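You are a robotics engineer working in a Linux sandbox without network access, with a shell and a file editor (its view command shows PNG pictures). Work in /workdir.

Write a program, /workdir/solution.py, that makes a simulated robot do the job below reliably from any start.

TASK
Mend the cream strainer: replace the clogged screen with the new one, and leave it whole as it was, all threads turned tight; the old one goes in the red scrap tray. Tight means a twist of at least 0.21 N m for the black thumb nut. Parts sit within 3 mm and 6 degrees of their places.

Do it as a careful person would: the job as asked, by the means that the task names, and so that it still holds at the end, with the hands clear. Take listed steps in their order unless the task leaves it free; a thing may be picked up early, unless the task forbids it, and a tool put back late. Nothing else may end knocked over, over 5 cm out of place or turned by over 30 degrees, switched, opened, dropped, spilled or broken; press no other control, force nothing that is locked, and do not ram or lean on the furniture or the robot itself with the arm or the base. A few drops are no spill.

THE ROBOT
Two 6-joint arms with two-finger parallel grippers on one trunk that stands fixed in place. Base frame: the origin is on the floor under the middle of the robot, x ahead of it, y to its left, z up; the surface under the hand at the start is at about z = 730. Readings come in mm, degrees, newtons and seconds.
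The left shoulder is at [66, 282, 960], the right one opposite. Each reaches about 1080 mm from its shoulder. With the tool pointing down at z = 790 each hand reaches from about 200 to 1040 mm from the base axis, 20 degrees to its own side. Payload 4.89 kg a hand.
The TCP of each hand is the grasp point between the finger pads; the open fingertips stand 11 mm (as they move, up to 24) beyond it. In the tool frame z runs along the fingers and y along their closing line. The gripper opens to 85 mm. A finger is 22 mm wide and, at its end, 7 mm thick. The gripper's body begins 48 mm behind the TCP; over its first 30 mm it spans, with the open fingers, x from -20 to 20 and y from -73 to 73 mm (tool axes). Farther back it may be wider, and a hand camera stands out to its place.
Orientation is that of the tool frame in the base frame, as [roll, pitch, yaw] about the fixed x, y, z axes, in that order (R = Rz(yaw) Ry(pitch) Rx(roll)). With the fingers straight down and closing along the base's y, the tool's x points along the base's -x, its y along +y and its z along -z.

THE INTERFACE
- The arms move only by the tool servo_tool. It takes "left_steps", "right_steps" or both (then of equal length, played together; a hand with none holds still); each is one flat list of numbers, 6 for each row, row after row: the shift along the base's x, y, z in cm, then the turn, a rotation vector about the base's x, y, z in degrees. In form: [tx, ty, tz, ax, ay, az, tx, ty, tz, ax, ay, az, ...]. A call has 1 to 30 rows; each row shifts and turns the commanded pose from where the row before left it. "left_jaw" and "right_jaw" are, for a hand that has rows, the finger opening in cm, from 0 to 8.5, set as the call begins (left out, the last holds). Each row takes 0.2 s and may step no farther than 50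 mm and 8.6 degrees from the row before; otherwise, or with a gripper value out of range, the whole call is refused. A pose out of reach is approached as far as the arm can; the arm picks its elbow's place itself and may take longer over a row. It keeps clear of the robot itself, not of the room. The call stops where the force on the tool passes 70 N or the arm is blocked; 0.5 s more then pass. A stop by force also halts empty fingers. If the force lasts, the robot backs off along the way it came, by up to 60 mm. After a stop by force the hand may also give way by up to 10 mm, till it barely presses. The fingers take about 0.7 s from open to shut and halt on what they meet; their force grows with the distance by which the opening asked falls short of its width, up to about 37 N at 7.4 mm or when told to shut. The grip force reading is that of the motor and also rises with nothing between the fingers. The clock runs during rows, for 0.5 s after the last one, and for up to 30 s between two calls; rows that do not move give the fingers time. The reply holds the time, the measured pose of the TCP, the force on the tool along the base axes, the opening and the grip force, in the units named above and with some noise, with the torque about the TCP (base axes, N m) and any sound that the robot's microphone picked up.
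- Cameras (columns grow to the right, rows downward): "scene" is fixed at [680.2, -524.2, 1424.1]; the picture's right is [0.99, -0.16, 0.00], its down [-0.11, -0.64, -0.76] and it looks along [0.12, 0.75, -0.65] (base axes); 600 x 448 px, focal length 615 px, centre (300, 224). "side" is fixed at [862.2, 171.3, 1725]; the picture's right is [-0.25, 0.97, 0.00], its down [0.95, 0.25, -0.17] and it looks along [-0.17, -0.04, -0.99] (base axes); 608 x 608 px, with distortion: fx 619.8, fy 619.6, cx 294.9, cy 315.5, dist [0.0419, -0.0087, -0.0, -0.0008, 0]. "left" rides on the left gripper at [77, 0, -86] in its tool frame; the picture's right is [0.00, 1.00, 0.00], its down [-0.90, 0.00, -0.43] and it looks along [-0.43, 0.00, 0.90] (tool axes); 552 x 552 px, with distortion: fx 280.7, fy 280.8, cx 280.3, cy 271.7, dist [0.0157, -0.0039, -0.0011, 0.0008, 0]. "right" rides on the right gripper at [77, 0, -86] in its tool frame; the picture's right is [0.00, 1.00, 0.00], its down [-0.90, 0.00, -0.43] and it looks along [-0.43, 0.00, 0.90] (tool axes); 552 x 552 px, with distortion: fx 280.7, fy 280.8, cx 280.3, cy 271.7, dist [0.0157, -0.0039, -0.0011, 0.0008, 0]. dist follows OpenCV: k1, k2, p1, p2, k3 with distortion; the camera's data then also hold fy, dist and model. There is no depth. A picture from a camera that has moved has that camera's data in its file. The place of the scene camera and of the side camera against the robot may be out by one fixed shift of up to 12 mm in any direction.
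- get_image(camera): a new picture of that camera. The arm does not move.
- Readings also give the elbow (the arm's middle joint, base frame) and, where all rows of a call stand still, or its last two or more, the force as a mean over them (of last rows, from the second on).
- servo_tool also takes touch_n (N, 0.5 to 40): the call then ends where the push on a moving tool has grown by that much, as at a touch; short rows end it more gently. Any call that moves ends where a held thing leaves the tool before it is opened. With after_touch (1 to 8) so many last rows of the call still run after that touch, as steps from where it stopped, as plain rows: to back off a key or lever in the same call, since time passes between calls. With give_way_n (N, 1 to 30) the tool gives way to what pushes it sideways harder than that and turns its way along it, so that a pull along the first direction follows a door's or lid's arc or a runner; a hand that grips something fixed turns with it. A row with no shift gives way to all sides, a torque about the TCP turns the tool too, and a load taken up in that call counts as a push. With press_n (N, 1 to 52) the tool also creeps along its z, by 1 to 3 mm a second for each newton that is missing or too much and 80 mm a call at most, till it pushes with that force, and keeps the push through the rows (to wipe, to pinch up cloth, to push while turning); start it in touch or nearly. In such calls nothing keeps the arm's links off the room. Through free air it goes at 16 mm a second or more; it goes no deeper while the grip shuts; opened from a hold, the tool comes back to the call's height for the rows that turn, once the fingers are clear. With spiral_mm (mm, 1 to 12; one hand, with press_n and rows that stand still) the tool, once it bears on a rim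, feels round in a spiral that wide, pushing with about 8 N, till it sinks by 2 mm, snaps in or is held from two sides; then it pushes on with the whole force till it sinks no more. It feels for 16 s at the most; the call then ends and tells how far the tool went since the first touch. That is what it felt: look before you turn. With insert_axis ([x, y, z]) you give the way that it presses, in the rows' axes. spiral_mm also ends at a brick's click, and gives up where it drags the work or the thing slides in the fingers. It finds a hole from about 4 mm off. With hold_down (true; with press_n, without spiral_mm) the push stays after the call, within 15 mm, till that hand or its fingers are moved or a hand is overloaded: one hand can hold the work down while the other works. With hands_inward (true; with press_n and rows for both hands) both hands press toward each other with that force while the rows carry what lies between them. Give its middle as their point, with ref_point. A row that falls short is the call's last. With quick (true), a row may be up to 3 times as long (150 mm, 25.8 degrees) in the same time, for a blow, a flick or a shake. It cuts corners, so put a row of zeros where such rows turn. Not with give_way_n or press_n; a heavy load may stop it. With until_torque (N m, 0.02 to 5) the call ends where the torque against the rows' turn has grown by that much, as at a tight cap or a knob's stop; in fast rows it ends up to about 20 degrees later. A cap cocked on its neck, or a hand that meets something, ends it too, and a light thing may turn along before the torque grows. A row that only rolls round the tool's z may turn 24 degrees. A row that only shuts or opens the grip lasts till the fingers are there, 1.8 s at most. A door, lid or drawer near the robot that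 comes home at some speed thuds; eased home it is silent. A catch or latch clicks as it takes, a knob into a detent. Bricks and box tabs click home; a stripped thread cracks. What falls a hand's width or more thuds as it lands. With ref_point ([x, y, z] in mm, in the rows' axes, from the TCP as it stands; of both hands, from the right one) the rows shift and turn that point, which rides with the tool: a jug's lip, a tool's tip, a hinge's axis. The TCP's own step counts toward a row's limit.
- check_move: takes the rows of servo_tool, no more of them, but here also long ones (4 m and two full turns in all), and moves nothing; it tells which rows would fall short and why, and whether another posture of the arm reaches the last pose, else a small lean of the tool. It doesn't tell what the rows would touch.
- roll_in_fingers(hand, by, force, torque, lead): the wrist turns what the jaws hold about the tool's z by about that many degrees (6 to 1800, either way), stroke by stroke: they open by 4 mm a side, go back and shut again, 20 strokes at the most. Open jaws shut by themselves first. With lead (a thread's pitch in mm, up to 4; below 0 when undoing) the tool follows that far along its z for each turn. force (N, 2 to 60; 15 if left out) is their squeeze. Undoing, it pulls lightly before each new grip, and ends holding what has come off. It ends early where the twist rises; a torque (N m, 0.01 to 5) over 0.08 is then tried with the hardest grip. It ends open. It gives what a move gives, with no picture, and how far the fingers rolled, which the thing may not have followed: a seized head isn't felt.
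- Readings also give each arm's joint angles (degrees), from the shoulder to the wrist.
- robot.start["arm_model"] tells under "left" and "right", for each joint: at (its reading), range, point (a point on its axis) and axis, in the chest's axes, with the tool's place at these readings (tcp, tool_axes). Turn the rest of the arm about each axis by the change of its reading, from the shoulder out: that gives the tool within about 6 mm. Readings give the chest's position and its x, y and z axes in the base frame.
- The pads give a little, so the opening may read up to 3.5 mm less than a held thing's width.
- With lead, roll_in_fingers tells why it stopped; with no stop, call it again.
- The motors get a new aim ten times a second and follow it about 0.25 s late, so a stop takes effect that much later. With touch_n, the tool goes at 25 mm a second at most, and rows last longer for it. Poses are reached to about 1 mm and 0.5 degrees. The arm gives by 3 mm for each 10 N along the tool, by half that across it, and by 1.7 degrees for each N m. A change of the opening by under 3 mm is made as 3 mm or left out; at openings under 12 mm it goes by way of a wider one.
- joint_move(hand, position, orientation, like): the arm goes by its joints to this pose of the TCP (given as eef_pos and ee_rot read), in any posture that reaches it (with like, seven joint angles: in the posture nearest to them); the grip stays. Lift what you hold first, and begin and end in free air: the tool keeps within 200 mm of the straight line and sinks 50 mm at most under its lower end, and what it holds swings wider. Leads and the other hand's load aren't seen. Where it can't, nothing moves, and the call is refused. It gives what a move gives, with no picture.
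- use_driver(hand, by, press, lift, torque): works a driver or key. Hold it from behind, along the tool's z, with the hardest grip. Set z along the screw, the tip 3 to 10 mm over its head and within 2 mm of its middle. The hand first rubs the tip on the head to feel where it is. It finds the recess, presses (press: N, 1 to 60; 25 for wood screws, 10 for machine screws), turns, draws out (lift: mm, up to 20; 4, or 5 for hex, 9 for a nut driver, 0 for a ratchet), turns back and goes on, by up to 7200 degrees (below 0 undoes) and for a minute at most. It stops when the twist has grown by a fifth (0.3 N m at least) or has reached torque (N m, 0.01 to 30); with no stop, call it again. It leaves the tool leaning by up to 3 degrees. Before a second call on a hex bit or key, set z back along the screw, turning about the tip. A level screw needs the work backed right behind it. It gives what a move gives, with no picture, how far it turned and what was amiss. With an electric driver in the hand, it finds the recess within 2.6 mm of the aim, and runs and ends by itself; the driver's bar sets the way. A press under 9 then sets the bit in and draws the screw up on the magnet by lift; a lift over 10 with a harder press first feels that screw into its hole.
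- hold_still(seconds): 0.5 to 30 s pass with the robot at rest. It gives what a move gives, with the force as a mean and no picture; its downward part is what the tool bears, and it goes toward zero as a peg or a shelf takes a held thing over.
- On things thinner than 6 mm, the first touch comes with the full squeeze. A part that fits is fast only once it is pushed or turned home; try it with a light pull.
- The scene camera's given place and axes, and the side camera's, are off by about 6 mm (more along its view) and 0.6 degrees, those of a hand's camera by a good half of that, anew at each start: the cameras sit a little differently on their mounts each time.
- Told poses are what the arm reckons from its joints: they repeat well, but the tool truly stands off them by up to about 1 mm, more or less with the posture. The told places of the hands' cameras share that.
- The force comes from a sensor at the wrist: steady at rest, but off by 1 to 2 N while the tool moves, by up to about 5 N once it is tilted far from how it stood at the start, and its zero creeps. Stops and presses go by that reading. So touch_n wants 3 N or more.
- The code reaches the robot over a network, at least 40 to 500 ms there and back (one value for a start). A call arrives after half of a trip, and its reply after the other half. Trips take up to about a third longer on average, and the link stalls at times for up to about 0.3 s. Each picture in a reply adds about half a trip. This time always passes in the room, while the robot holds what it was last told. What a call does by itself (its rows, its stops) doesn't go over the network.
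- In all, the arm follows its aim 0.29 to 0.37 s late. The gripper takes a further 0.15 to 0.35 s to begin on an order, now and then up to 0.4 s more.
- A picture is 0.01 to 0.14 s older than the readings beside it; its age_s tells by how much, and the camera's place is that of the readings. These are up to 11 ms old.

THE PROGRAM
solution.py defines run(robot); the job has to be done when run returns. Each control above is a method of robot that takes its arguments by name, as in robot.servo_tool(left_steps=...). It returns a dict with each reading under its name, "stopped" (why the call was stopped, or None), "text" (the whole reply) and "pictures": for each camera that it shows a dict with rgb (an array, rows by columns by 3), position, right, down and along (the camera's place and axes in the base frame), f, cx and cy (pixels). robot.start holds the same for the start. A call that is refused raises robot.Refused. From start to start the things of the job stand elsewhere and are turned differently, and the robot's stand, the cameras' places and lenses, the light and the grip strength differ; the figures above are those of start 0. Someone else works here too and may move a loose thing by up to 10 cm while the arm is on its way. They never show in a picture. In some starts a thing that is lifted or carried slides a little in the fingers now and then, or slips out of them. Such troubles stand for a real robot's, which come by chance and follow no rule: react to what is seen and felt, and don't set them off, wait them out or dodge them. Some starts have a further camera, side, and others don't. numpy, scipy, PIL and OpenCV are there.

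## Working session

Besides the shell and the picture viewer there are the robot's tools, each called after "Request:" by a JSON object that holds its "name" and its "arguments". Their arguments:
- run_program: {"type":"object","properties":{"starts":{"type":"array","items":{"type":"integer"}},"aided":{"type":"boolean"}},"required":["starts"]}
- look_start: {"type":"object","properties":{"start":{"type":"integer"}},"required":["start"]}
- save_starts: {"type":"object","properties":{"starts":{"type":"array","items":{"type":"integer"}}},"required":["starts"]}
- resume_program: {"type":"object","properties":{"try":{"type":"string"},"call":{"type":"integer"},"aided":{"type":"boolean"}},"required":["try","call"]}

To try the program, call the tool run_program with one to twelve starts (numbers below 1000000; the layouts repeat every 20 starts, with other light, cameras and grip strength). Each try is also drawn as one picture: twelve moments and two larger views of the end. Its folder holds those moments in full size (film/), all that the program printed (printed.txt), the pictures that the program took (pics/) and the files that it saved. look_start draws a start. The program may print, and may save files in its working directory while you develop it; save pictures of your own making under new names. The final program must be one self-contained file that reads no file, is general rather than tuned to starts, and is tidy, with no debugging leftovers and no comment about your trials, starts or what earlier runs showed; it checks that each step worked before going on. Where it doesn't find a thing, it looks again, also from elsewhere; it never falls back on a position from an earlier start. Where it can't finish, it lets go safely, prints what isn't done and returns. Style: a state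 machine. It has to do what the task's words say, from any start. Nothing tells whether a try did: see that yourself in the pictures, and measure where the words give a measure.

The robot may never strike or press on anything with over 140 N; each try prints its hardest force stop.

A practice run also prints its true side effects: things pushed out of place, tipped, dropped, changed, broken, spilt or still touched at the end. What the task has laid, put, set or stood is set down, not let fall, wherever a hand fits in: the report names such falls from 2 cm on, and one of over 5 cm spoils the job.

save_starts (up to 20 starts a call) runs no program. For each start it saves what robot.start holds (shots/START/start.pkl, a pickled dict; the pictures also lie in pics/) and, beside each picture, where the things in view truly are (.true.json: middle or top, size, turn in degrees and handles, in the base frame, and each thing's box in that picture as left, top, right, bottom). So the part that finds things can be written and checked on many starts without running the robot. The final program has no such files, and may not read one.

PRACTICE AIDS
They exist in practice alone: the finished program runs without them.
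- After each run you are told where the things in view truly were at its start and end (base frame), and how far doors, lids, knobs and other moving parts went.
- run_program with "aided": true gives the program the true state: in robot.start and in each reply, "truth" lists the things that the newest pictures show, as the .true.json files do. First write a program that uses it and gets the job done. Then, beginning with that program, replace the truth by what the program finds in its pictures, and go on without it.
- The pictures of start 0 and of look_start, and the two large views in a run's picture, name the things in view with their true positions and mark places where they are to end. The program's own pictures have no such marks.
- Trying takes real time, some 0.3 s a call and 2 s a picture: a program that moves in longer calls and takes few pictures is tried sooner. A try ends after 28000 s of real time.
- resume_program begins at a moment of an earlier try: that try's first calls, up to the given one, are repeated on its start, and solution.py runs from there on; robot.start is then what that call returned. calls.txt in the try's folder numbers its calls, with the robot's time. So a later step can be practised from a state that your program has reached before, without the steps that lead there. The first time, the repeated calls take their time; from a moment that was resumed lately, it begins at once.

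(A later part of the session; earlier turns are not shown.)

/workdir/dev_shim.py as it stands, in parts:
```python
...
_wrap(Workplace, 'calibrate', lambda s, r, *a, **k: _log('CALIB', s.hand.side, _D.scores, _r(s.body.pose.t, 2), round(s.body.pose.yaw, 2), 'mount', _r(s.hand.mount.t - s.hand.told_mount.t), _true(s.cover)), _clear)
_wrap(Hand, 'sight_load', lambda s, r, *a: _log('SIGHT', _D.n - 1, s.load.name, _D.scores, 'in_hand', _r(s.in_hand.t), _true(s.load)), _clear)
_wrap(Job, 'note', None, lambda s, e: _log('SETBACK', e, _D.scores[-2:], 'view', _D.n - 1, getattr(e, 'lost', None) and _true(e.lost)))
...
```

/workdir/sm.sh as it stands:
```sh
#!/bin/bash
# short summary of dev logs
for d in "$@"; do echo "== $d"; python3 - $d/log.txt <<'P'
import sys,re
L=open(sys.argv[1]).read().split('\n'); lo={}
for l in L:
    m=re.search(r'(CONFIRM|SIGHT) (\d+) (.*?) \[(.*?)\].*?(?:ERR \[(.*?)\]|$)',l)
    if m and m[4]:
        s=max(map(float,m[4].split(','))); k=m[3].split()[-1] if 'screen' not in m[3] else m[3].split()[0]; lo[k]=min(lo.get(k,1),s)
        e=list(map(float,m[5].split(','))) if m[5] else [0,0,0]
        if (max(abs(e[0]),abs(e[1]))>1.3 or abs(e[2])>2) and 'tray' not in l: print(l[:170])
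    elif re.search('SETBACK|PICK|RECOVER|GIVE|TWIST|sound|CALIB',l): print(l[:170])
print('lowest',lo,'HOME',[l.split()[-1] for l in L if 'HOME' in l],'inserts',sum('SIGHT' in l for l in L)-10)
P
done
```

```bash
cd /workdir; sed -i 's/inserts.,sum(.SIGHT. in l for l in L)-10/inserts'"'"',sum('"'"'SIGHT'"'"' in l for l in L)-5/' sm.sh; ./sm.sh runs/020_* | grep -v "TWIST\|CALIB\|RECOVER" | cut -c1-150; for r in runs/020_*; do echo -n "$r: "; grep TWIST $r/log.txt | awk '{printf "%s%s %s@%s | ", substr($3,1,1), substr($4,1,1), $6, $NF}'; echo; done; awk '$1<140' runs/020_start13/log.txt | grep -B3 -A1 "touch_n\|CALIB" | cut -c1-180 | head -30
```

```text
== runs/020_start10
   7.0 PICK [0, 1] strainer 0.73 [] [650.0, 7.0, 790.0] ERR [-0.1, 2.4, -35.0] tilt 0/0 yaw 89.8/-90.0
  84.6 PICK [8, 9, 10] scrap tray 0.66 [0.48, 0.45] [709.0, -193.0, 745.0] ERR [-1.0, 1.6, 0.4] tilt 0/0 yaw 90.1/-90.0
 115.1 PICK [14, 15, 16] new screen 0.62 [0.5, 0.5] [770.0, -16.0, 765.0] ERR [0.6, 0.7, 0.4] tilt 0/0 yaw 0.4/-140.0
 154.9 PICK [17, 18, 19] new screen 0.88 [] [769.0, -17.0, 765.0] ERR [0.5, 0.0, 0.4] tilt 0/0 yaw 1.9/-140.0
lowest {'nut': 0.77, 'cover': 0.82, 'retainer': 0.73, 'clogged': 0.82, 'tray': 0.73, 'new': 0.73} HOME ['0.2', '0.1', '0.2', '0.9', '0.7'] inserts 0
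== runs/020_start11
   6.8 PICK [0, 1] strainer 0.77 [0.36] [749.0, -45.0, 790.0] ERR [-1.3, 0.1, -35.0] tilt 0/0 yaw 89.8/-90.0
  85.3 PICK [8, 9, 10] scrap tray 0.68 [0.4, 0.4] [780.0, -178.0, 745.0] ERR [-0.8, -0.4, 0.2] tilt 0/0 yaw 22.4/22.0
 116.2 PICK [14, 15, 16] new screen 0.73 [0.6, 0.57] [725.0, 92.0, 765.0] ERR [0.1, 0.0, 0.2] tilt 0/0 yaw 2.9/136.0
 155.2 PICK [17, 18, 19] new screen 0.83 [] [726.0, 92.0, 765.0] ERR [0.7, -0.2, 0.2] tilt 0/0 yaw 3.8/136.0
 576.4 SIGHT 51 first thumb nut [0.21, 0.82, 0.87, 0.88, 0.17, 0.18, 0.25, 0.24, 0.18, 0.12, 0.11] in_hand [-0.1, 0.0, 40.0] ERR [-0.2, 0.1, -2.9] til
 674.7 SETBACK the second thumb nut isn't where it was [0.0, 0.0] view 53 
 687.1 PICK [54, 55, 56] second thumb nut 0.92 [0.39] [607.0, -51.0, 748.0] 
 704.5 PICK [57, 58, 59] second thumb nut 0.83 [] [607.0, -50.0, 748.0] 
 755.2 PICK [63, 64, 65] second thumb nut 0.63 [0.42, 0.36] [644.0, -47.0, 741.0] ERR [0.1, -0.8, -1.4] tilt 77/77 yaw 168.8/30.0
 805.9 PICK [69, 70, 71] second thumb nut 0.94 [] [645.0, -44.0, 748.0] ERR [-0.0, -0.3, 0.2] tilt 0/0 yaw -0.1/68.0
lowest {'nut': 0.65, 'cover': 0.74, 'retainer': 0.71, 'clogged': 0.74, 'tray': 0.72, 'new': 0.74} HOME ['0.3', '0.2', '0.5', '-2.1', '0.9'] inserts 0
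== runs/020_start13
   7.4 PICK [0, 1] strainer 0.65 [] [649.0, -46.0, 790.0] ERR [-0.5, -1.2, -35.0] tilt 0/0 yaw 90.0/-90.0
  63.7 SETBACK the fingers didn't meet the cover [0.88] view 7 None
  97.2 SETBACK the fingers didn't meet the cover [0.88] view 13 None
 157.1 PICK [20, 21, 22] scrap tray 0.69 [0.34] [673.0, -176.0, 746.0] ERR [-1.3, 0.1, 1.3] tilt 0/0 yaw 8.8/-171.0
 193.1 PICK [26, 27, 28] new screen 0.73 [0.52, 0.51] [578.0, 57.0, 766.0] ERR [-0.2, -0.8, 1.3] tilt 0/0 yaw 0.6/-134.0
 232.8 PICK [29, 30, 31] new screen 0.86 [] [578.0, 57.0, 766.0] ERR [0.2, -0.8, 1.3] tilt 0/0 yaw -1.1/-134.0
lowest {'nut': 0.77, 'cover': 0.81, 'retainer': 0.53, 'clogged': 0.79, 'tray': 0.69, 'new': 0.78} HOME ['3.4', '-0.0', '0.1', '0.7', '0.6'] inserts 0
== runs/020_start24
   7.2 PICK [0, 1] strainer 0.88 [0.35, 0.34] [700.0, 54.0, 790.0] ERR [0.4, -1.1, -35.0] tilt 0/0 yaw 89.5/-90.0
  94.0 PICK [8, 9, 10] scrap tray 0.69 [0.47, 0.42] [686.0, -93.0, 746.0] ERR [-2.6, -0.2, 1.2] tilt 0/0 yaw 12.7/13.0
 126.3 PICK [14, 15, 16] new screen 0.6 [0.51, 0.51] [832.0, 110.0, 766.0] ERR [0.3, -1.8, 1.2] tilt 0/0 yaw -1.1/110.0
 167.1 PICK [17, 18, 19] new screen 0.79 [] [831.0, 111.0, 766.0] ERR [-0.7, -0.8, 1.2] tilt 0/0 yaw 0.6/110.0
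 445.5 CONFIRM 26 retainer [0.74, 0.74] ERR [-0.4, -1.5, 0.4] tilt 0/0 yaw 89.6/-90.0
lowest {'nut': 0.56, 'cover': 0.82, 'retainer': 0.67, 'clogged': 0.62, 'tray': 0.7, 'new': 0.7} HOME ['-0.2', '-0.0', '-0.4', '0.7', '0.4'] inserts 2
== runs/020_start25
   6.6 PICK [0, 1] strainer 0.79 [] [702.0, 53.0, 790.0] ERR [2.5, -2.3, -35.0] tilt 0/0 yaw 90.1/-90.0
  85.2 PICK [8, 9, 10] scrap tray 0.65 [0.5, 0.44] [760.0, -144.0, 745.0] ERR [-0.4, 0.8, -0.2] tilt 0/0 yaw 90.3/-90.0
 114.9 PICK [14, 15, 16] new screen 0.71 [0.61, 0.57] [577.0, 32.0, 765.0] ERR [0.4, -0.6, -0.2] tilt 0/0 yaw 4.7/26.0
 154.3 PICK [17, 18, 19] new screen 0.89 [] [578.0, 33.0, 765.0] ERR [0.5, -0.3, -0.2] tilt 0/0 yaw 5.5/26.0
lowest {'nut': 0.72, 'cover': 0.81, 'retainer': 0.75, 'clogged': 0.63, 'tray': 0.7, 'new': 0.72} HOME ['-0.1', '0.3', '-0.1', '0.9', '0.7'] inserts 0
== runs/020_start9
   6.9 PICK [0, 1] strainer 0.74 [] [653.0, 9.0, 790.0] ERR [3.4, 4.1, -35.0] tilt 0/0 yaw 90.3/-90.0
  84.7 PICK [8, 9, 10] scrap tray 0.68 [0.47, 0.45] [627.0, -151.0, 745.0] ERR [-3.0, 0.0, -0.0] tilt 0/0 yaw 26.9/-153.0
 115.0 PICK [14, 15, 16] new screen 0.64 [0.56, 0.55] [742.0, 192.0, 765.0] ERR [1.3, -0.8, -0.0] tilt 0/0 yaw -4.6/-169.0
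 154.8 PICK [17, 18, 19] new screen 0.84 [] [741.0, 192.0, 765.0] ERR [0.1, -0.5, -0.0] tilt 0/0 yaw -0.1/-169.0
lowest {'nut': 0.75, 'cover': 0.79, 'retainer': 0.65, 'clogged': 0.79, 'tray': 0.72, 'new': 0.68} HOME ['-0.1', '-0.2', '0.1', '0.4', '0.4'] inserts 0
runs/020_start10: fT -0.21@9/-7.0 | fT -0.11@-165.0 | sF 0.48@/175.0 | sF 0.31@/171.0 | sF 0.46@/-20.0 | sF 0.53@/-22.0 | 
runs/020_start11: fT -0.2@7/-7.0 | fT -0.21@-126.0 | sF 0.41@-144.0 | sF 0.4@-145.0 | sF 0.48@/-22.0 | sF 0.53@/-23.0 | 
runs/020_start13: fT -0.15@8/-9.0 | fT -0.12@-171.0 | sF 0.49@/171.0 | sF 0.14@/164.0 | sF 0.53@/-26.0 | sF 0.59@/-28.0 | 
runs/020_start24: fT -0.15@/-76.0 | fT -0.14@-176.0 | sF 0.31@/168.0 | sF 0.35@/164.0 | sF 0.24@/-87.0 | sF 0.21@/-92.0 | sF 0.31@/-94.0 | sF 0.29@/-95.0 | 
runs/020_start25: fT -0.27@9/91.0 | fT -0.14@/178.0 | sF 0.45@/159.0 | sF 0.46@/157.0 | sF 0.41@8/79.0 | sF 0.45@0/77.0 | 
runs/020_start9: fT -0.21@/-80.0 | fT -0.12@/136.0 | sF 0.48@/115.0 | sF 0.19@/110.0 | sF 0.35@/-88.0 | sF 0.1@/-95.0 | 
  52.5   16 r 13 [0.2, -0.8, 0.2, -0.1, 0.1, 89.8] {'right_jaw': 8.5} -> [650.3, -46.0, 910.2] [180.0, 0.0, -90.1] F [-0.2, 0.0, 0.4] Mz 0.03 o 85.3 j7 -68.5  
  56.6   18 r 13 [0.4, 0.4, -7.7, -0.0, -0.0, -89.9] {'right_jaw': 2.0} -> [650.4, -45.8, 902.7] [-180.0, 0.0, 179.9] F [-0.3, 0.2, 0.5] Mz 0.03 o 20.2 j7 21.4  
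  58.0   19 r 3 [0.3, 0.2, -11.5, 0.0, -0.0, 0.1]  -> [650.2, -45.9, 891.8] [-180.0, 0.0, 179.9] F [-0.2, -0.2, 0.3] Mz 0.04 o 20.2 j7 21.4  
  63.7   20 r 24 [0.0, 0.0, -24.0, 0.0, 0.0, 0.0] {'touch_n': 4} -> [650.7, -45.7, 868.2] [-180.0, 0.0, 179.9] F [0.3, 0.2, 0.3] Mz 0.02 o 20.2 j7 21.4  
  63.7 SETBACK the fingers didn't meet the cover [0.88] view 7 None
--
  86.0   32 r 13 [-0.2, 0.4, -0.5, 0.1, 0.1, -90.0] {'right_jaw': 8.5} -> [651.1, -45.8, 914.0] [-179.7, -0.1, 90.3] F [-0.6, 0.1, 0.0] Mz 0.02 o 85.3 j7 110.9  
  90.1   34 r 13 [-0.5, 0.3, -10.6, 0.1, -0.3, 89.7] {'right_jaw': 2.0} -> [650.9, -45.7, 903.4] [180.0, -0.1, 179.9] F [-0.1, 0.1, 0.6] Mz 0.02 o 20.2 j7 21.4  
  91.5   35 r 3 [-0.3, 0.2, -11.4, -0.0, -0.1, 0.1]  -> [650.8, -45.1, 891.5] [180.0, -0.1, 179.8] F [-0.2, 0.1, 0.9] Mz 0.02 o 20.2 j7 21.5  
  97.2   36 r 24 [0.0, 0.0, -24.0, 0.0, 0.0, 0.0] {'touch_n': 4} -> [650.7, -45.3, 868.2] [180.0, -0.1, 179.8] F [-0.3, 0.0, 0.0] Mz 0.01 o 20.2 j7 21.5  
  97.2 SETBACK the fingers didn't meet the cover [0.88] view 13 None
--
 119.2   48 r 13 [0.4, -0.4, 0.4, -0.1, 0.1, -89.9] {'right_jaw': 8.5} -> [650.7, -45.0, 912.7] [-180.0, 0.1, 90.5] F [-0.2, 0.1, 0.2] Mz 0.02 o 85.3 j7 110.9  
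 123.3   50 r 13 [0.0, -0.5, -13.5, 0.1, 0.1, 89.5] {'right_jaw': 2.0} -> [650.4, -45.2, 899.4] [-179.7, 0.1, 179.6] F [-0.2, -0.2, 0.5] Mz 0.03 o 20.2 j7 21.9  
 124.8   51 r 3 [0.3, -0.3, -11.5, 0.3, 0.1, 0.4]  -> [651.0, -45.5, 887.7] [179.9, -0.2, -179.9] F [-0.6, -0.3, 0.6] Mz 0.05 o 20.2 j7 21.2  
 130.2   52 r 24 [0.0, 0.0, -24.0, 0.0, 0.0, 0.0] {'touch_n': 4} -> [651.0, -45.6, 867.3] [179.9, -0.2, -179.9] F [-0.3, -0.5, 1.0] Mz 0.03 o 20.2 j7 21.2 row 24 (right hand): the 
 130.2 CALIB right [0.88, 0.9] [650.73, -45.51, 731.27] 90.11 mount [-3.6, 1.1, 9.0] ERR [0.7, -0.5, 1.3] tilt 0/0 yaw 90.1/-90.0
 132.5   53 r 3 [0.0, 0.0, 23.3, 0.0, 0.0, 0.0]  -> [650.7, -45.3, 890.6] [179.9, -0.2, -179.9] F [-0.4, -0.1, -0.1] Mz 0.01 o 20.2 j7 21.2  
```

```bash
cd /workdir && awk '$1>668 && $1<760' runs/020_start11/log.txt | cut -c1-170 | grep -v " l [0-9]* \[0.[0-9], \|TWIST" | head -24; grep "second thumb\|DOWN" runs/020_start11/log.txt | head -8 | cut -c1-150; grep -A22 "SIGHT" runs/020_start24/log.txt | grep "SIGHT\|HOME\|l [0-9]* \[0.0, 0.0, -[0-9][0-9].*touch" | cut -c1-200
```

```text
 670.0   300 l 6 [-104.2, -136.0, 0.1, 0.0, -0.2, -8.2] {'left_jaw': 3.9} -> [645.8, -123.5, 889.3] [-179.9, -0.3, 0.0] F [-0.2, -1.2, 0.2] Mz 0.0 o 37.6 j7 -146.7  
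 670.0 CONFIRM 52 second thumb nut [0.87, 0.87] ERR [0.1, -0.7, 0.2] tilt 0/0 yaw 20.5/-99.0
 674.7 SETBACK the second thumb nut isn't where it was [0.0, 0.0] view 53 
 674.7 STATE RECOVER
 687.1 PICK [54, 55, 56] second thumb nut 0.92 [0.39] [607.0, -51.0, 748.0] 
 697.7   311 l 5 [-38.5, 73.5, -129.5, -0.1, -0.1, 0.1] {'left_jaw': 8.5} -> [606.9, -50.4, 900.8] [-179.7, -0.1, -89.7] F [-0.6, -0.6, 0.1] Mz 0.01 o 85.1 j7 120.4  
 704.5 PICK [57, 58, 59] second thumb nut 0.83 [] [607.0, -50.0, 748.0] 
 704.5 STATE FIT_NUTS
 704.5 GRASP second thumb nut lean 45 w 16 cost 1 rights True
 711.6   317 l 8 [6.4, 10.9, -9.6, -43.1, 11.1, -29.2] {'left_jaw': 2.7} -> [613.3, -39.7, 890.5] [179.8, 44.9, 61.1] F [-0.5, -1.7, 0.8] Mz -0.02 o 27.3 j7 -109.0  
 711.6 CONFIRM 60 second thumb nut [0.84, 0.82] 
 716.3   319 l 19 [-0.5, -0.2, -91.8, -0.0, 0.2, -0.0] {'touch_n': 5} -> [613.4, -39.6, 799.0] [179.9, 44.9, 61.1] F [-0.1, -1.4, 1.2] Mz -0.03 o 27.3 j7 -109.0  
 716.3 CONFIRM 61 second thumb nut [0.75, 0.75] 
 718.9   321 l 8 [-0.7, -0.9, -29.6, -0.1, 0.1, 0.5] {'touch_n': 5} -> [612.7, -39.8, 769.7] [-179.7, 45.3, 61.4] F [-0.4, -1.6, 0.6] Mz -0.02 o 27.3 j7 -109.2  
 718.9 CONFIRM 62 second thumb nut [0.75, 0.77] 
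 720.3   323 l 2 [-0.2, -0.5, -0.2, 0.1, -0.2, 0.6]  -> [612.3, -40.7, 769.8] [-179.7, 45.3, 62.5] F [-0.2, -1.6, 0.5] Mz -0.03 o 27.3 j7 -107.7  
 725.9   325 l 17 [-0.0, 0.0, 68.0, 0.0, 0.0, 0.0] {'touch_n': 12} -> [612.7, -40.6, 837.6] [-179.7, 45.3, 62.5] F [-1.0, -1.4, 0.1] Mz 0.04 o 15.6 j7 -107.8  
 734.0   327 l 26 [28.3, -24.7, 0.0, 89.8, -30.8, 17.5]  -> [639.9, -65.7, 904.5] [-179.7, -50.3, 79.6] F [-1.8, -0.7, -1.9] Mz -0.22 o 15.6 j7 -46.2  
 740.6   328 l 29 [1.1, 0.4, -144.3, -0.3, -0.1, 0.2] {'touch_n': 5} -> [640.1, -65.1, 759.3] [-179.6, -49.7, 79.5] F [-2.0, -0.3, -1.5] Mz -0.24 o 15.6 j7 -46.6  
 743.7 DOWN [-0.8, -0.1, -0.2]
 748.4   332 l 8 [5.1, 22.6, 10.9, -49.5, 4.2, 10.2] {'left_jaw': 8.5} -> [645.0, -43.3, 900.8] [-179.8, -0.2, 90.0] F [-0.8, -0.7, 0.1] Mz -0.01 o 84.7 j7 -61.9  
 755.2 PICK [63, 64, 65] second thumb nut 0.63 [0.42, 0.36] [644.0, -47.0, 741.0] ERR [0.1, -0.8, -1.4] tilt 77/77 yaw 168.8/30.0
 755.2 GRASP second thumb nut lean 30 w 28 cost 3 rights True
 269.2 DOWN [-0.7, -0.8, -0.2]
 274.8 CONFIRM 22 second thumb nut [0.82, 0.82] ERR [-0.4, -1.1, 0.2] tilt 0/0 yaw 90.2/-90.0
 277.2 CONFIRM 23 second thumb nut [0.78, 0.78] ERR [-0.3, -1.1, 0.2] tilt 0/0 yaw 90.2/-90.0
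 378.9 DOWN [0.8, -0.3, -0.0]
 404.5 DOWN [0.4, 0.0, -0.3]
 427.0 DOWN [0.0, -0.1, -0.4]
 458.8 DOWN [-0.3, -0.2, 0.0]
 670.0 CONFIRM 52 second thumb nut [0.87, 0.87] ERR [0.1, -0.7, 0.2] tilt 0/0 yaw 20.5/-99.0
 527.4 SIGHT 36 new screen [0.41, 0.64, 0.64, 0.8, 0.79, 0.54, 0.55, 0.54, 0.53, 0.45, 0.48] in_hand [0.4, 0.0, 81.3] ERR [0.1, -0.2, 0.7] tilt 0/0 yaw 74.5/-177.0
 538.4   205 l 28 [0.0, 0.0, -69.0, 0.0, 0.0, 0.0] {'touch_n': 5} -> [699.8, 54.4, 834.3] [179.9, 0.1, -90.9] F [0.6, 0.9, 0.5] Mz 0.01 o 36.9 j7 108.3 row 27 (left hand): the force on the tool change
 538.4 HOME new screen -0.2
 561.8 SIGHT 41 retainer [0.26, 0.38, 0.67, 0.66, 0.58, 0.51, 0.2, 0.32, 0.41, 0.34, 0.45] in_hand [0.4, 0.0, 37.9] ERR [-1.1, -1.1, 0.9] tilt 0/0 yaw 74.5/-108.0
 570.0   224 l 14 [0.0, 0.0, -21.0, 0.0, 0.0, 0.0] {'touch_n': 5} -> [699.4, 54.2, 853.1] [-180.0, 0.5, -99.6] F [-0.4, 0.2, 0.5] Mz -0.01 o 15.6 j7 99.9 row 12 (left hand): the force on the tool chan
 570.0 HOME retainer -0.0
 597.2 SIGHT 46 cover [0.23, 0.25, 0.32, 0.23, 0.17, 0.22, 0.27, 0.38, 0.24, 0.2, 0.46, 0.53, 0.82, 0.8, 0.45, 0.45, 0.54, 0.81, 0.69, 0.43, 0.45, 0.58, 0.81, 0.73, 0.47, 0.38, 0.42, 0.81, 0.49, 0.4, 
 603.8   244 l 22 [0.0, 0.0, -33.0, 0.0, 0.0, 0.0] {'touch_n': 5} -> [699.9, 53.2, 865.8] [179.8, 0.1, -90.5] F [0.0, 0.8, -1.2] Mz -0.1 o 48.1 j7 108.9 row 5 (left hand): the force on the tool change
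 605.2 SIGHT 47 cover [0.22, 0.23, 0.28, 0.31, 0.17, 0.24, 0.27, 0.27, 0.32, 0.21, 0.18, 0.23, 0.26, 0.32, 0.2, 0.35, 0.22, 0.31, 0.75, 0.2, 0.53, 0.56, 0.72, 0.82, 0.47, 0.53, 0.57, 0.82, 0.83, 0.47,
 610.9   248 l 22 [0.0, 0.0, -33.0, 0.0, 0.0, 0.0] {'touch_n': 5} -> [699.5, 52.3, 865.9] [179.8, 0.2, -92.0] F [-0.6, 0.9, -3.7] Mz 0.01 o 48.1 j7 107.5 row 8 (left hand): the force on the tool chang
 612.5 SIGHT 48 cover [0.21, 0.24, 0.32, 0.28, 0.21, 0.19, 0.29, 0.61, 0.29, 0.21, 0.45, 0.58, 0.83, 0.83, 0.46, 0.45, 0.59, 0.83, 0.83, 0.47, 0.44, 0.59, 0.84, 0.84, 0.47, 0.36, 0.51, 0.82, 0.47, 0.3
 620.3   252 l 22 [0.0, 0.0, -33.0, 0.0, 0.0, 0.0] {'touch_n': 5} -> [699.8, 54.4, 846.8] [179.8, 0.1, -92.5] F [0.4, 0.6, -1.2] Mz 0.0 o 48.1 j7 106.8 row 21 (left hand): the force on the tool change
 620.3 HOME cover -0.4
 650.5 SIGHT 53 first thumb nut [0.21, 0.1, 0.76, 0.79, 0.84, 0.84, 0.1, 0.23, 0.24, 0.25, 0.17] in_hand [0.4, 0.0, 40.1] ERR [-1.1, -0.3, 1.0] tilt 0/1 yaw 49.8/-72.0
 658.3   273 l 14 [0.0, 0.0, -20.0, 0.0, 0.0, 0.0] {'touch_n': 5} -> [699.4, 112.3, 863.0] [179.8, 0.1, -39.7] F [-0.2, 0.4, 1.4] Mz 0.01 o 27.6 j7 155.1 row 11 (left hand): the force on the tool chan
 658.3 HOME first thumb nut 0.7
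 773.0 SIGHT 57 second thumb nut [0.08, 0.61, 0.71, 0.76, 0.84, 0.13, 0.15, 0.21, 0.21, 0.13, 0.17] in_hand [-0.3, 0.0, 39.6] ERR [0.1, -0.4, 1.3] tilt 0/0 yaw -44.3/-174.0
 779.6   324 l 14 [0.0, 0.0, -20.0, 0.0, 0.0, 0.0] {'touch_n': 5} -> [699.8, -4.3, 862.2] [-179.9, -0.3, -48.7] F [0.3, 0.6, 0.2] Mz 0.01 o 27.6 j7 154.8 row 12 (left hand): the force on the tool chan
 779.6 HOME second thumb nut 0.4
```

```bash
cd /workdir && sed -i "s/_log('SIGHT', _D.n - 1, s.load.name, _D.scores,/_log('SIGHT', _D.n - 1, s.load.name, [max(_D.scores)],/" dev_shim.py; awk '$1>575 && $1<622' runs/020_start24/log.txt | sed 's/\[0\.[0-9]*, 0\.[0-9]*, 0\.[0-9]*, 0\.[0-9., ]*\] in_hand/in_hand/' | cut -c1-175 | tail -22; grep CALIB runs/020_start24/log.txt
```

```text
 587.4   235 l 2 [-0.4, -0.1, 0.2, 0.2, 0.1, -0.0]  -> [613.0, 209.2, 765.8] [-179.9, -0.3, -90.5] F [0.3, 0.4, -0.2] Mz 0.01 o 59.5 j7 97.2  
 589.0   236 l 1 [0.0, 0.0, 0.0, 0.0, 0.0, 0.0] {'left_jaw': 3.6} -> [613.1, 209.2, 765.9] [179.8, 0.1, -90.4] F [0.4, 0.7, 0.0] Mz 0.0 o 48.1 j7 97.3  
 590.4   237 l 2 [0.0, 0.0, 6.0, 0.0, 0.0, 0.0] {'touch_n': 12} -> [612.7, 209.3, 770.9] [179.9, 0.0, -90.4] F [0.1, 0.4, -3.7] Mz 0.0 o 48.1 j7 97.3  
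 592.8   238 l 7 [0.0, 0.0, 116.5, 0.0, 0.0, 0.0]  -> [613.1, 209.6, 888.7] [179.9, 0.0, -90.4] F [0.2, 0.4, -3.6] Mz 0.0 o 48.1 j7 97.3  
 595.6   239 l 9 [86.7, -156.4, -1.3, 0.1, 0.1, 0.1]  -> [699.2, 52.4, 886.4] [179.9, 0.0, -90.5] F [0.4, 0.4, -3.8] Mz 0.0 o 48.1 j7 109.0  
 597.2   240 l 3 [0.6, 0.8, -12.5, 0.1, 0.1, 0.2]  -> [700.0, 53.9, 874.2] [179.9, 0.0, -90.4] F [-0.1, 0.6, -2.9] Mz 0.02 o 48.1 j7 108.9  
 597.2 SIGHT 46 cover in_hand [-0.5, 0.0, 34.7] ERR [-0.1, -0.5, 1.5] tilt 0/0 yaw 89.5/-90.0
 600.6   242 l 2 [-0.2, -0.7, -5.3, 0.1, 0.1, 0.1]  -> [700.5, 53.0, 869.1] [179.6, 0.4, -89.9] F [-0.2, 0.5, -3.6] Mz 0.02 o 48.1 j7 109.5  
 602.0   243 l 2 [-0.4, 0.1, -0.1, -0.2, -0.1, -0.2]  -> [699.9, 53.1, 868.7] [179.8, 0.1, -90.3] F [-0.2, 0.6, -3.3] Mz 0.01 o 48.1 j7 109.1  
 603.8   244 l 22 [0.0, 0.0, -33.0, 0.0, 0.0, 0.0] {'touch_n': 5} -> [699.9, 53.2, 865.8] [179.8, 0.1, -90.5] F [0.0, 0.8, -1.2] Mz -0.1 o 48.1 j7 108.9 row 5 (left hand): the
 605.2   245 l 2 [0.0, -0.1, 2.9, -0.0, 0.0, 0.2]  -> [699.9, 53.4, 868.6] [179.8, 0.1, -90.3] F [-0.1, 0.2, -3.5] Mz 0.0 o 48.1 j7 109.1  
 605.2 SIGHT 47 cover in_hand [-0.5, -0.0, 38.1] ERR [-0.2, 0.0, 0.5] tilt 0/0 yaw 91.6/-88.0
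 608.5   247 l 2 [-0.1, -1.4, 3.6, 0.0, 0.0, -2.0]  -> [699.4, 52.0, 871.9] [179.8, 0.1, -92.0] F [-0.4, 0.5, -3.3] Mz 0.01 o 48.1 j7 107.5  
 610.9   248 l 22 [0.0, 0.0, -33.0, 0.0, 0.0, 0.0] {'touch_n': 5} -> [699.5, 52.3, 865.9] [179.8, 0.2, -92.0] F [-0.6, 0.9, -3.7] Mz 0.01 o 48.1 j7 107.5 row 8 (left hand): th
 612.5   249 l 3 [-0.1, -0.3, 6.0, -0.1, 0.0, -0.0]  -> [699.5, 51.2, 871.6] [179.8, 0.1, -92.0] F [-0.6, 0.6, -3.7] Mz -0.01 o 48.1 j7 107.6  
 612.5 SIGHT 48 cover in_hand [-0.5, -0.0, 38.1] ERR [-0.6, -0.2, 0.5] tilt 0/0 yaw 89.9/-90.0
 615.4   251 l 2 [0.3, 3.2, 0.6, 0.0, 0.0, -0.3]  -> [699.6, 54.8, 872.2] [179.8, 0.1, -92.5] F [-0.2, 0.4, -3.6] Mz 0.01 o 48.1 j7 106.8  
 620.3   252 l 22 [0.0, 0.0, -33.0, 0.0, 0.0, 0.0] {'touch_n': 5} -> [699.8, 54.4, 846.8] [179.8, 0.1, -92.5] F [0.4, 0.6, -1.2] Mz 0.0 o 48.1 j7 106.8 row 21 (left hand): the
 620.3 HOME cover -0.4
 621.9   253 l 1 [0.0, 0.0, 0.0, 0.0, 0.0, 0.0] {'left_jaw': 5.91} -> [699.9, 54.4, 846.8] [179.8, 0.1, -92.5] F [0.2, 0.8, 0.6] Mz 0.01 o 59.5 j7 106.8  
 621.9 CONFIRM 49 cover [0.81, 0.82] ERR [-0.1, -0.4, 1.2] tilt 0/0 yaw 89.6/-90.0
 621.9 STATE FIT_NUTS
  64.6 CALIB right [0.86, 0.88] [700.58, 54.56, 731.17] 89.91 mount [0.8, 0.0, -2.6] ERR [0.6, -0.4, 1.2] tilt 0/0 yaw 89.9/-90.0
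  94.0 CALIB left [0.81, 0.83] [699.67, 53.76, 731.17] 89.6 mount [-2.8, -0.4, -5.3] ERR [-0.3, -1.2, 1.2] tilt 0/0 yaw 89.6/-90.0
```

```bash
cd /workdir && ls && wc -l src/*.py && cat build.sh && cat src/00_head.py src/10_geometry.py src/20_parts.py
```

```text
build.sh
dev_shim.py
dv.py
ev.sh
exp1.py
lib0.py
mock.py
mont.py
pics
rs.py
runs
shots
sm.sh
sol.py
solution.py
src
src_v1
src_v2
start0
t1.py
t10.py
t11.py
t12.py
t13.py
t14.py
t15.py
t16.py
t17.py
t18.py
t19.py
t2.py
t3.py
t4.py
t5.py
t6.py
t7.py
t8.py
t9.py
tmp
x1.py
x2.py
x3.py
   17 src/00_head.py
  205 src/10_geometry.py
   87 src/20_parts.py
   53 src/25_gripper.py
  238 src/30_vision.py
   45 src/35_bench.py
  181 src/40_hand.py
  230 src/50_workplace.py
  316 src/60_handling.py
  193 src/70_job.py
 1565 total
#!/bin/bash
# build.sh: sol.py only; build.sh dev [extra.py]: solution.py with shim; build.sh final: solution.py pure
cd /workdir; cat src/*.py | python3 -c "
import sys,re
s=sys.stdin.read(); s=re.sub(r'\n+(# -{20,})',r'\n\n\n\1',s); open('sol.py','w').write(s)"
python3 -m pyflakes sol.py 2>/dev/null
[ "$1" = dev ] && cat sol.py dev_shim.py $2 > solution.py
[ "$1" = final ] && cp sol.py solution.py
python3 -c "import sol"; awk 'length>120{print FILENAME": "FNR" too long"}' sol.py; exit 0
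"""Mend the cream strainer: take it apart, scrap the clogged screen, and build it up again with the new one.

The hand cameras find each thing by laying its edges on the pictures. Every contact is made under a
force or torque guard. The job itself is the state machine in class Job, at the end of the file.
Lengths are in mm, angles in degrees, forces in N and torques in N m.
"""
import itertools
import math
from dataclasses import dataclass
from enum import Enum
from functools import cached_property, lru_cache

import cv2
import numpy as np
from scipy import ndimage
from scipy.spatial import ConvexHull
from scipy.spatial.transform import Rotation

# ---------------------------------------------------------------- geometry

UP = np.array([0.0, 0.0, 1.0])
TONES = ("hollow", "black", "white", "brown", "red", "grey")


def unit(v):
    return v / np.linalg.norm(v, axis=-1, keepdims=True)


def rotation(vector):
    """The matrix of a rotation vector in degrees."""
    return cv2.Rodrigues(np.radians(np.asarray(vector, float)))[0]


def rotation_vector(matrix):
    return Rotation.from_matrix(matrix).as_rotvec(degrees=True)


def angle_between(a, b):
    return math.degrees(math.acos(np.clip(unit(a) @ unit(b), -1, 1)))


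def wrap(angle, period=360):
    return (angle + period / 2) % period - period / 2


def heading(vector):
    return math.degrees(math.atan2(vector[1], vector[0]))


def apart(a, b):
    """The level distance between points."""
    return np.linalg.norm(a[..., :2] - b[..., :2], axis=-1)


def ramp(values, low, high):
    return np.clip((values - low) / (high - low), 0, 1)


def box(x, y, z):
    return np.array(list(itertools.product(x, y, z)), float)


class Pose:
    """A rigid placement: axes R (as columns) and origin t in mm."""

    def __init__(self, R=None, t=(0, 0, 0)):
        self.R = np.eye(3) if R is None else R
        self.t = np.array(t, float)

    @classmethod
    def upright(cls, x, y, z, yaw=0):
        return cls(rotation(UP * yaw), (x, y, z))

    def __mul__(self, other):
        return Pose(self.R @ other.R, self(other.t))

    def __call__(self, points):
        return np.asarray(points, float) @ self.R.T + self.t

    def inverse(self):
        return Pose(self.R.T, -self.R.T @ self.t)

    def shifted(self, by):
        return Pose(self.R, self.t + by)

    def at_height(self, z):
        return Pose(self.R, (self.t[0], self.t[1], z))

    def nudged(self, x, pivot=(0, 0, 0)):
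        """Shifted by x[:3] and turned by x[3:] (outer axes) about its own point pivot."""
        turn, point = rotation(x[3:]), self(pivot)
        return Pose(turn @ self.R, point + x[:3] + turn @ (self.t - point))

    @property
    def axis(self):
        return self.R[:, 2]

    @property
    def yaw(self):
        return heading(self.R[:, 0])

    @property
    def tilt(self):
        return angle_between(self.axis, UP)


def circle(radius, x=0.0, y=0.0):
    angles = np.linspace(0, 2 * np.pi, int(np.clip(3 * radius, 16, 48)), endpoint=False)
    return np.c_[x + radius * np.cos(angles), y + radius * np.sin(angles)]


def hull(*outlines):
    points = np.vstack(outlines)
    return points[ConvexHull(points).vertices]


def slab(length, width, corner):
    a, b = length / 2 - corner, width / 2 - corner
    return hull(*(circle(corner, i * a, j * b) for i in (-1, 1) for j in (-1, 1)))


def loop_samples(outline, z, spacing=3.0):
    """Points along a closed outline at height z, and the outline's direction at each."""
    closed = np.vstack([outline, outline[:1]])
    run = np.r_[0, np.cumsum(np.linalg.norm(np.diff(closed, axis=0), axis=1))]
    stations = np.linspace(0, run[-1], max(16, int(run[-1] / spacing)), endpoint=False)

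    def at(s):
        return np.column_stack([np.interp(s % run[-1], run, c) for c in closed.T] + [np.full(len(s), z)])

    return at(stations), unit(at(stations + 1.5) - at(stations - 1.5))


class Solid:
    """A convex outline drawn out along z, with the tones of its wall and ends."""

    def __init__(self, outline, low, high, wall=None, ends=None, rims=(True, True)):
        self.outline, self.low, self.high = outline, low, high
        self.wall, self.ends, self.rims = wall, ends, rims
        sides = unit(np.roll(outline, -1, axis=0) - outline)
        outward = np.c_[sides[:, 1], -sides[:, 0], np.zeros(len(sides))]
        self.normals = np.vstack([outward, UP, -UP])
        self.offsets = np.r_[np.sum(outward[:, :2] * outline, axis=1), high, -low]
        self.corners = np.vstack([np.c_[outline, np.full(len(outline), z)] for z in (low, high)])

    def moved(self, x=0.0, y=0.0, z=0.0):
        return Solid(self.outline + (x, y), self.low + z, self.high + z, self.wall, self.ends, self.rims)

    def distance(self, points):
        return np.max(points @ self.normals.T - self.offsets, axis=-1)

    def hides(self, points, eye):
        slope = (eye - points) @ self.normals.T + 1e-9
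        reach = (self.offsets - 0.25 - points @ self.normals.T) / slope
        enters = np.where(slope < 0, reach, 0).max(axis=1)
        return enters < np.where(slope > 0, reach, 1).min(axis=1)

    def flanks(self, eye):
        """Points on the two lines where the wall turns away from the eye."""
        facing = self.normals[:-2] @ eye > self.offsets[:-2]
        corners = self.outline[facing != np.roll(facing, 1)]
        heights = np.arange(self.low + 1.5, self.high - 1, 3.0)
        return np.array([(*c, z) for c in corners for z in heights]).reshape(-1, 3)

    def toned_spots(self):
        """(point, outward normal, tone) for spots spread over the faces that have a tone."""
        rim, along = loop_samples(self.outline, 0, 8.0)
        middle = rim.mean(axis=0)
        spots = []
        if self.wall:
            count = max(1, round((self.high - self.low) / 14))
            for z in self.low + (np.arange(count) + 0.5) * (self.high - self.low) / count:
                spots += [(p + UP * z, np.cross(d, UP), self.wall) for p, d in zip(rim, along)]
        if self.ends:
            for z, normal in ((self.low, -UP), (self.high, UP)):
                spots += [(middle + 0.7 * (p - middle) + UP * z, normal, self.ends) for p in rim]
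        return spots


class Shape:
    """Solids and flat marks (outline, z), with the origin in the middle of the foot."""

    def __init__(self, solids, marks=()):
        self.solids, self.marks = solids, marks
        loops = [(s.outline, z) for s in solids for z, drawn in zip((s.low, s.high), s.rims) if drawn]
        samples = [loop_samples(*loop) for loop in loops + list(marks)]
        self.points = np.vstack([s[0] for s in samples])
        self.directions = np.vstack([s[1] for s in samples])
        spots = [spot for s in solids for spot in s.toned_spots()]
        self.spots = np.array([s[0] for s in spots]).reshape(-1, 3)
        self.spot_normals = np.array([s[1] for s in spots]).reshape(-1, 3)
        self.spot_tones = np.array([TONES.index(s[2]) for s in spots], int)
        self.corners = np.vstack([s.corners for s in solids])
        self.height = self.corners[:, 2].max()
        self.middle = UP * self.height / 2
        self.radius = np.linalg.norm(self.corners - self.middle, axis=1).max()

    def distance(self, points):
        return np.min([s.distance(points) for s in self.solids], axis=0)

    def hides(self, points, eye):
        return np.any([s.hides(points, eye) for s in self.solids], axis=0)

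    def edges(self, eye, most=1000):
        """The edge points that an eye sees, and the edges' directions."""
        flanks = np.vstack([np.empty((0, 3))] + [s.flanks(eye) for s in self.solids if any(s.rims)])
        every = math.ceil((len(self.points) + len(flanks)) / most)
        points = np.vstack([self.points, flanks])[::every]
        directions = np.vstack([self.directions, np.tile(UP, (len(flanks), 1))])[::every]
        seen = ~self.hides(points, eye)
        return points[seen], directions[seen]

    def toned(self, eye, R):
        """The toned spots that an eye sees, and their tones. A hollow is dark only where it opens upward."""
        facing = np.sum(unit(eye - self.spots) * self.spot_normals, axis=1) > 0.35
        lit = (self.spot_tones == TONES.index("hollow")) & (self.spot_normals @ R[2] < 0.7)
        seen = facing & ~lit & ~self.hides(self.spots, eye)
        return self.spots[seen], self.spot_tones[seen]

    def resting(self, R, xy, level):
        """The pose with these axes that has its middle over xy and its lowest point on a level."""
        return Pose(R, (*(xy[:2] - (R @ self.middle)[:2]), level - (self.corners @ R[2]).min()))

# ---------------------------------------------------------------- the things

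STUD = 58.0            # the studs' distance from the strainer's axis
FLANGE_TOP = 78.0      # heights are above the bench
COVER_TOP = 84.0
DOME_TOP = 112.0
STUD_TOP = 98.0
THREAD_START = 91.0    # the foot of a nut that sits loose on its stud
SCREEN_SEAT = 22.0
SCREEN_TOP = 92.0
TRAY_FLOOR = 4.0
PITCH = 1.25
FLANGE = hull(circle(27), circle(13, -STUD), circle(13, STUD))

NUT = Shape([Solid(circle(8), 0, 25.5, rims=(True, False)), Solid(circle(13.7), 25.5, 36, "black", "black")],
            [(circle(4.25), 36)])
COVER = Shape([Solid(FLANGE, 0, 6), Solid(circle(24), 6, 31.6), Solid(circle(21.6), 31.6, 34, rims=(False, True))],
              [(circle(4.9, x), 6) for x in (-STUD, STUD)])
RETAINER = Shape([Solid(circle(15.2), 0, 8.4, rims=(True, False)),
                  Solid(circle(18.4), 8.4, 10.2, ends="white"), Solid(circle(8), 10.2, 22.4, ends="white")])
NEW_SCREEN = Shape([Solid(circle(18.5), 0, 70, "grey", "hollow")], [(circle(16.85), z) for z in (0, 70)])
OLD_SCREEN = Shape([Solid(circle(18.6), 0, 70, "brown", "brown")], [(circle(16.85), z) for z in (0, 70)])
TRAY = Shape([Solid(slab(121, 101, 6), 0, TRAY_FLOOR, ends="red", rims=(False, False))]
             + [Solid(slab(124, 3, 1), 0, 30, rims=(False, False)).moved(y=y) for y in (-52.5, 52.5)]
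             + [Solid(slab(3, 104, 1), 0, 30, rims=(False, False)).moved(x=x) for x in (-62.5, 62.5)],
             [(slab(128, 108, 9), 30), (slab(122, 102, 6), 30)])
BODY = Shape([Solid(slab(123.6, 83.6, 5), 0, 5, rims=(False, True)), Solid(circle(26), 5, 70, rims=(True, False)),
              Solid(FLANGE, 70, FLANGE_TOP)]
             + [Solid(circle(3.8, x), FLANGE_TOP, STUD_TOP, rims=(True, False)) for x in (-STUD, STUD)])
WHOLE_STRAINER = Shape(BODY.solids[:2] + [Solid(FLANGE, 70, COVER_TOP)]
                       + [solid.moved(z=FLANGE_TOP) for solid in COVER.solids[1:]]
                       + [solid.moved(x=x, z=COVER_TOP) for x in (-STUD, STUD) for solid in NUT.solids],
                       [(circle(4.25, x), COVER_TOP + NUT.height) for x in (-STUD, STUD)])


@dataclass(eq=False)
class Thing:
    name: str
    shape: Shape
    is_round: bool = False
    rests: tuple = (0,)        # the tilts at which it can rest on a flat surface
    pose: Pose = None          # None while its place isn't known
    bar: float = 0.45          # the agreement at which a picture counts as showing it in its place

    @property
    def middle(self):
        return self.pose(self.shape.middle)

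    @property
    def corners(self):
        return self.pose(self.shape.corners)

    def gaps(self, points):
        """How far points are from it; below zero for those inside. Those far off aren't worked out."""
        gaps = np.linalg.norm(points - self.middle, axis=1) - self.shape.radius + 20
        near = gaps < 45
        gaps[near] = self.shape.distance(self.pose.inverse()(points[near]))
        return gaps

    def orientations(self):
        """The axes it can rest with, in steps that move its outline by a few mm."""
        step = math.degrees(7 / self.shape.radius)
        for tilt in self.rests:
            span = 360 if tilt % 180 else step if self.is_round else 180
            for yaw in np.arange(0, span, step):
                yield rotation(UP * yaw) @ rotation((tilt, 0, 0))


@dataclass(eq=False)
class Part(Thing):
    seat: tuple = (0, 0, 0)    # its foot when fitted, in the strainer's axes
    entry: float = 0.0         # its foot's height as it first meets the strainer
    hold: float = 0.0          # the TCP's height over its foot when it is gripped upright
    width: float = 0.0         # ... and its width there
    waists: tuple = ()         # (height over its foot, width) of the places to grip it by when fallen
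    reversible: bool = False   # whether either end may be its foot


def thumb_nut(name, x):
    return Part(name, NUT, True, (0, 77, 180), seat=(x, 0, COVER_TOP), entry=STUD_TOP,
                hold=40, width=28, waists=((30.5, 28), (9, 16)))


def screen(name, shape):
    return Part(name, shape, True, (0, 90), seat=(0, 0, SCREEN_SEAT), entry=FLANGE_TOP,
                hold=81.5, width=37, waists=((48, 37), (22, 37)), reversible=True)
```

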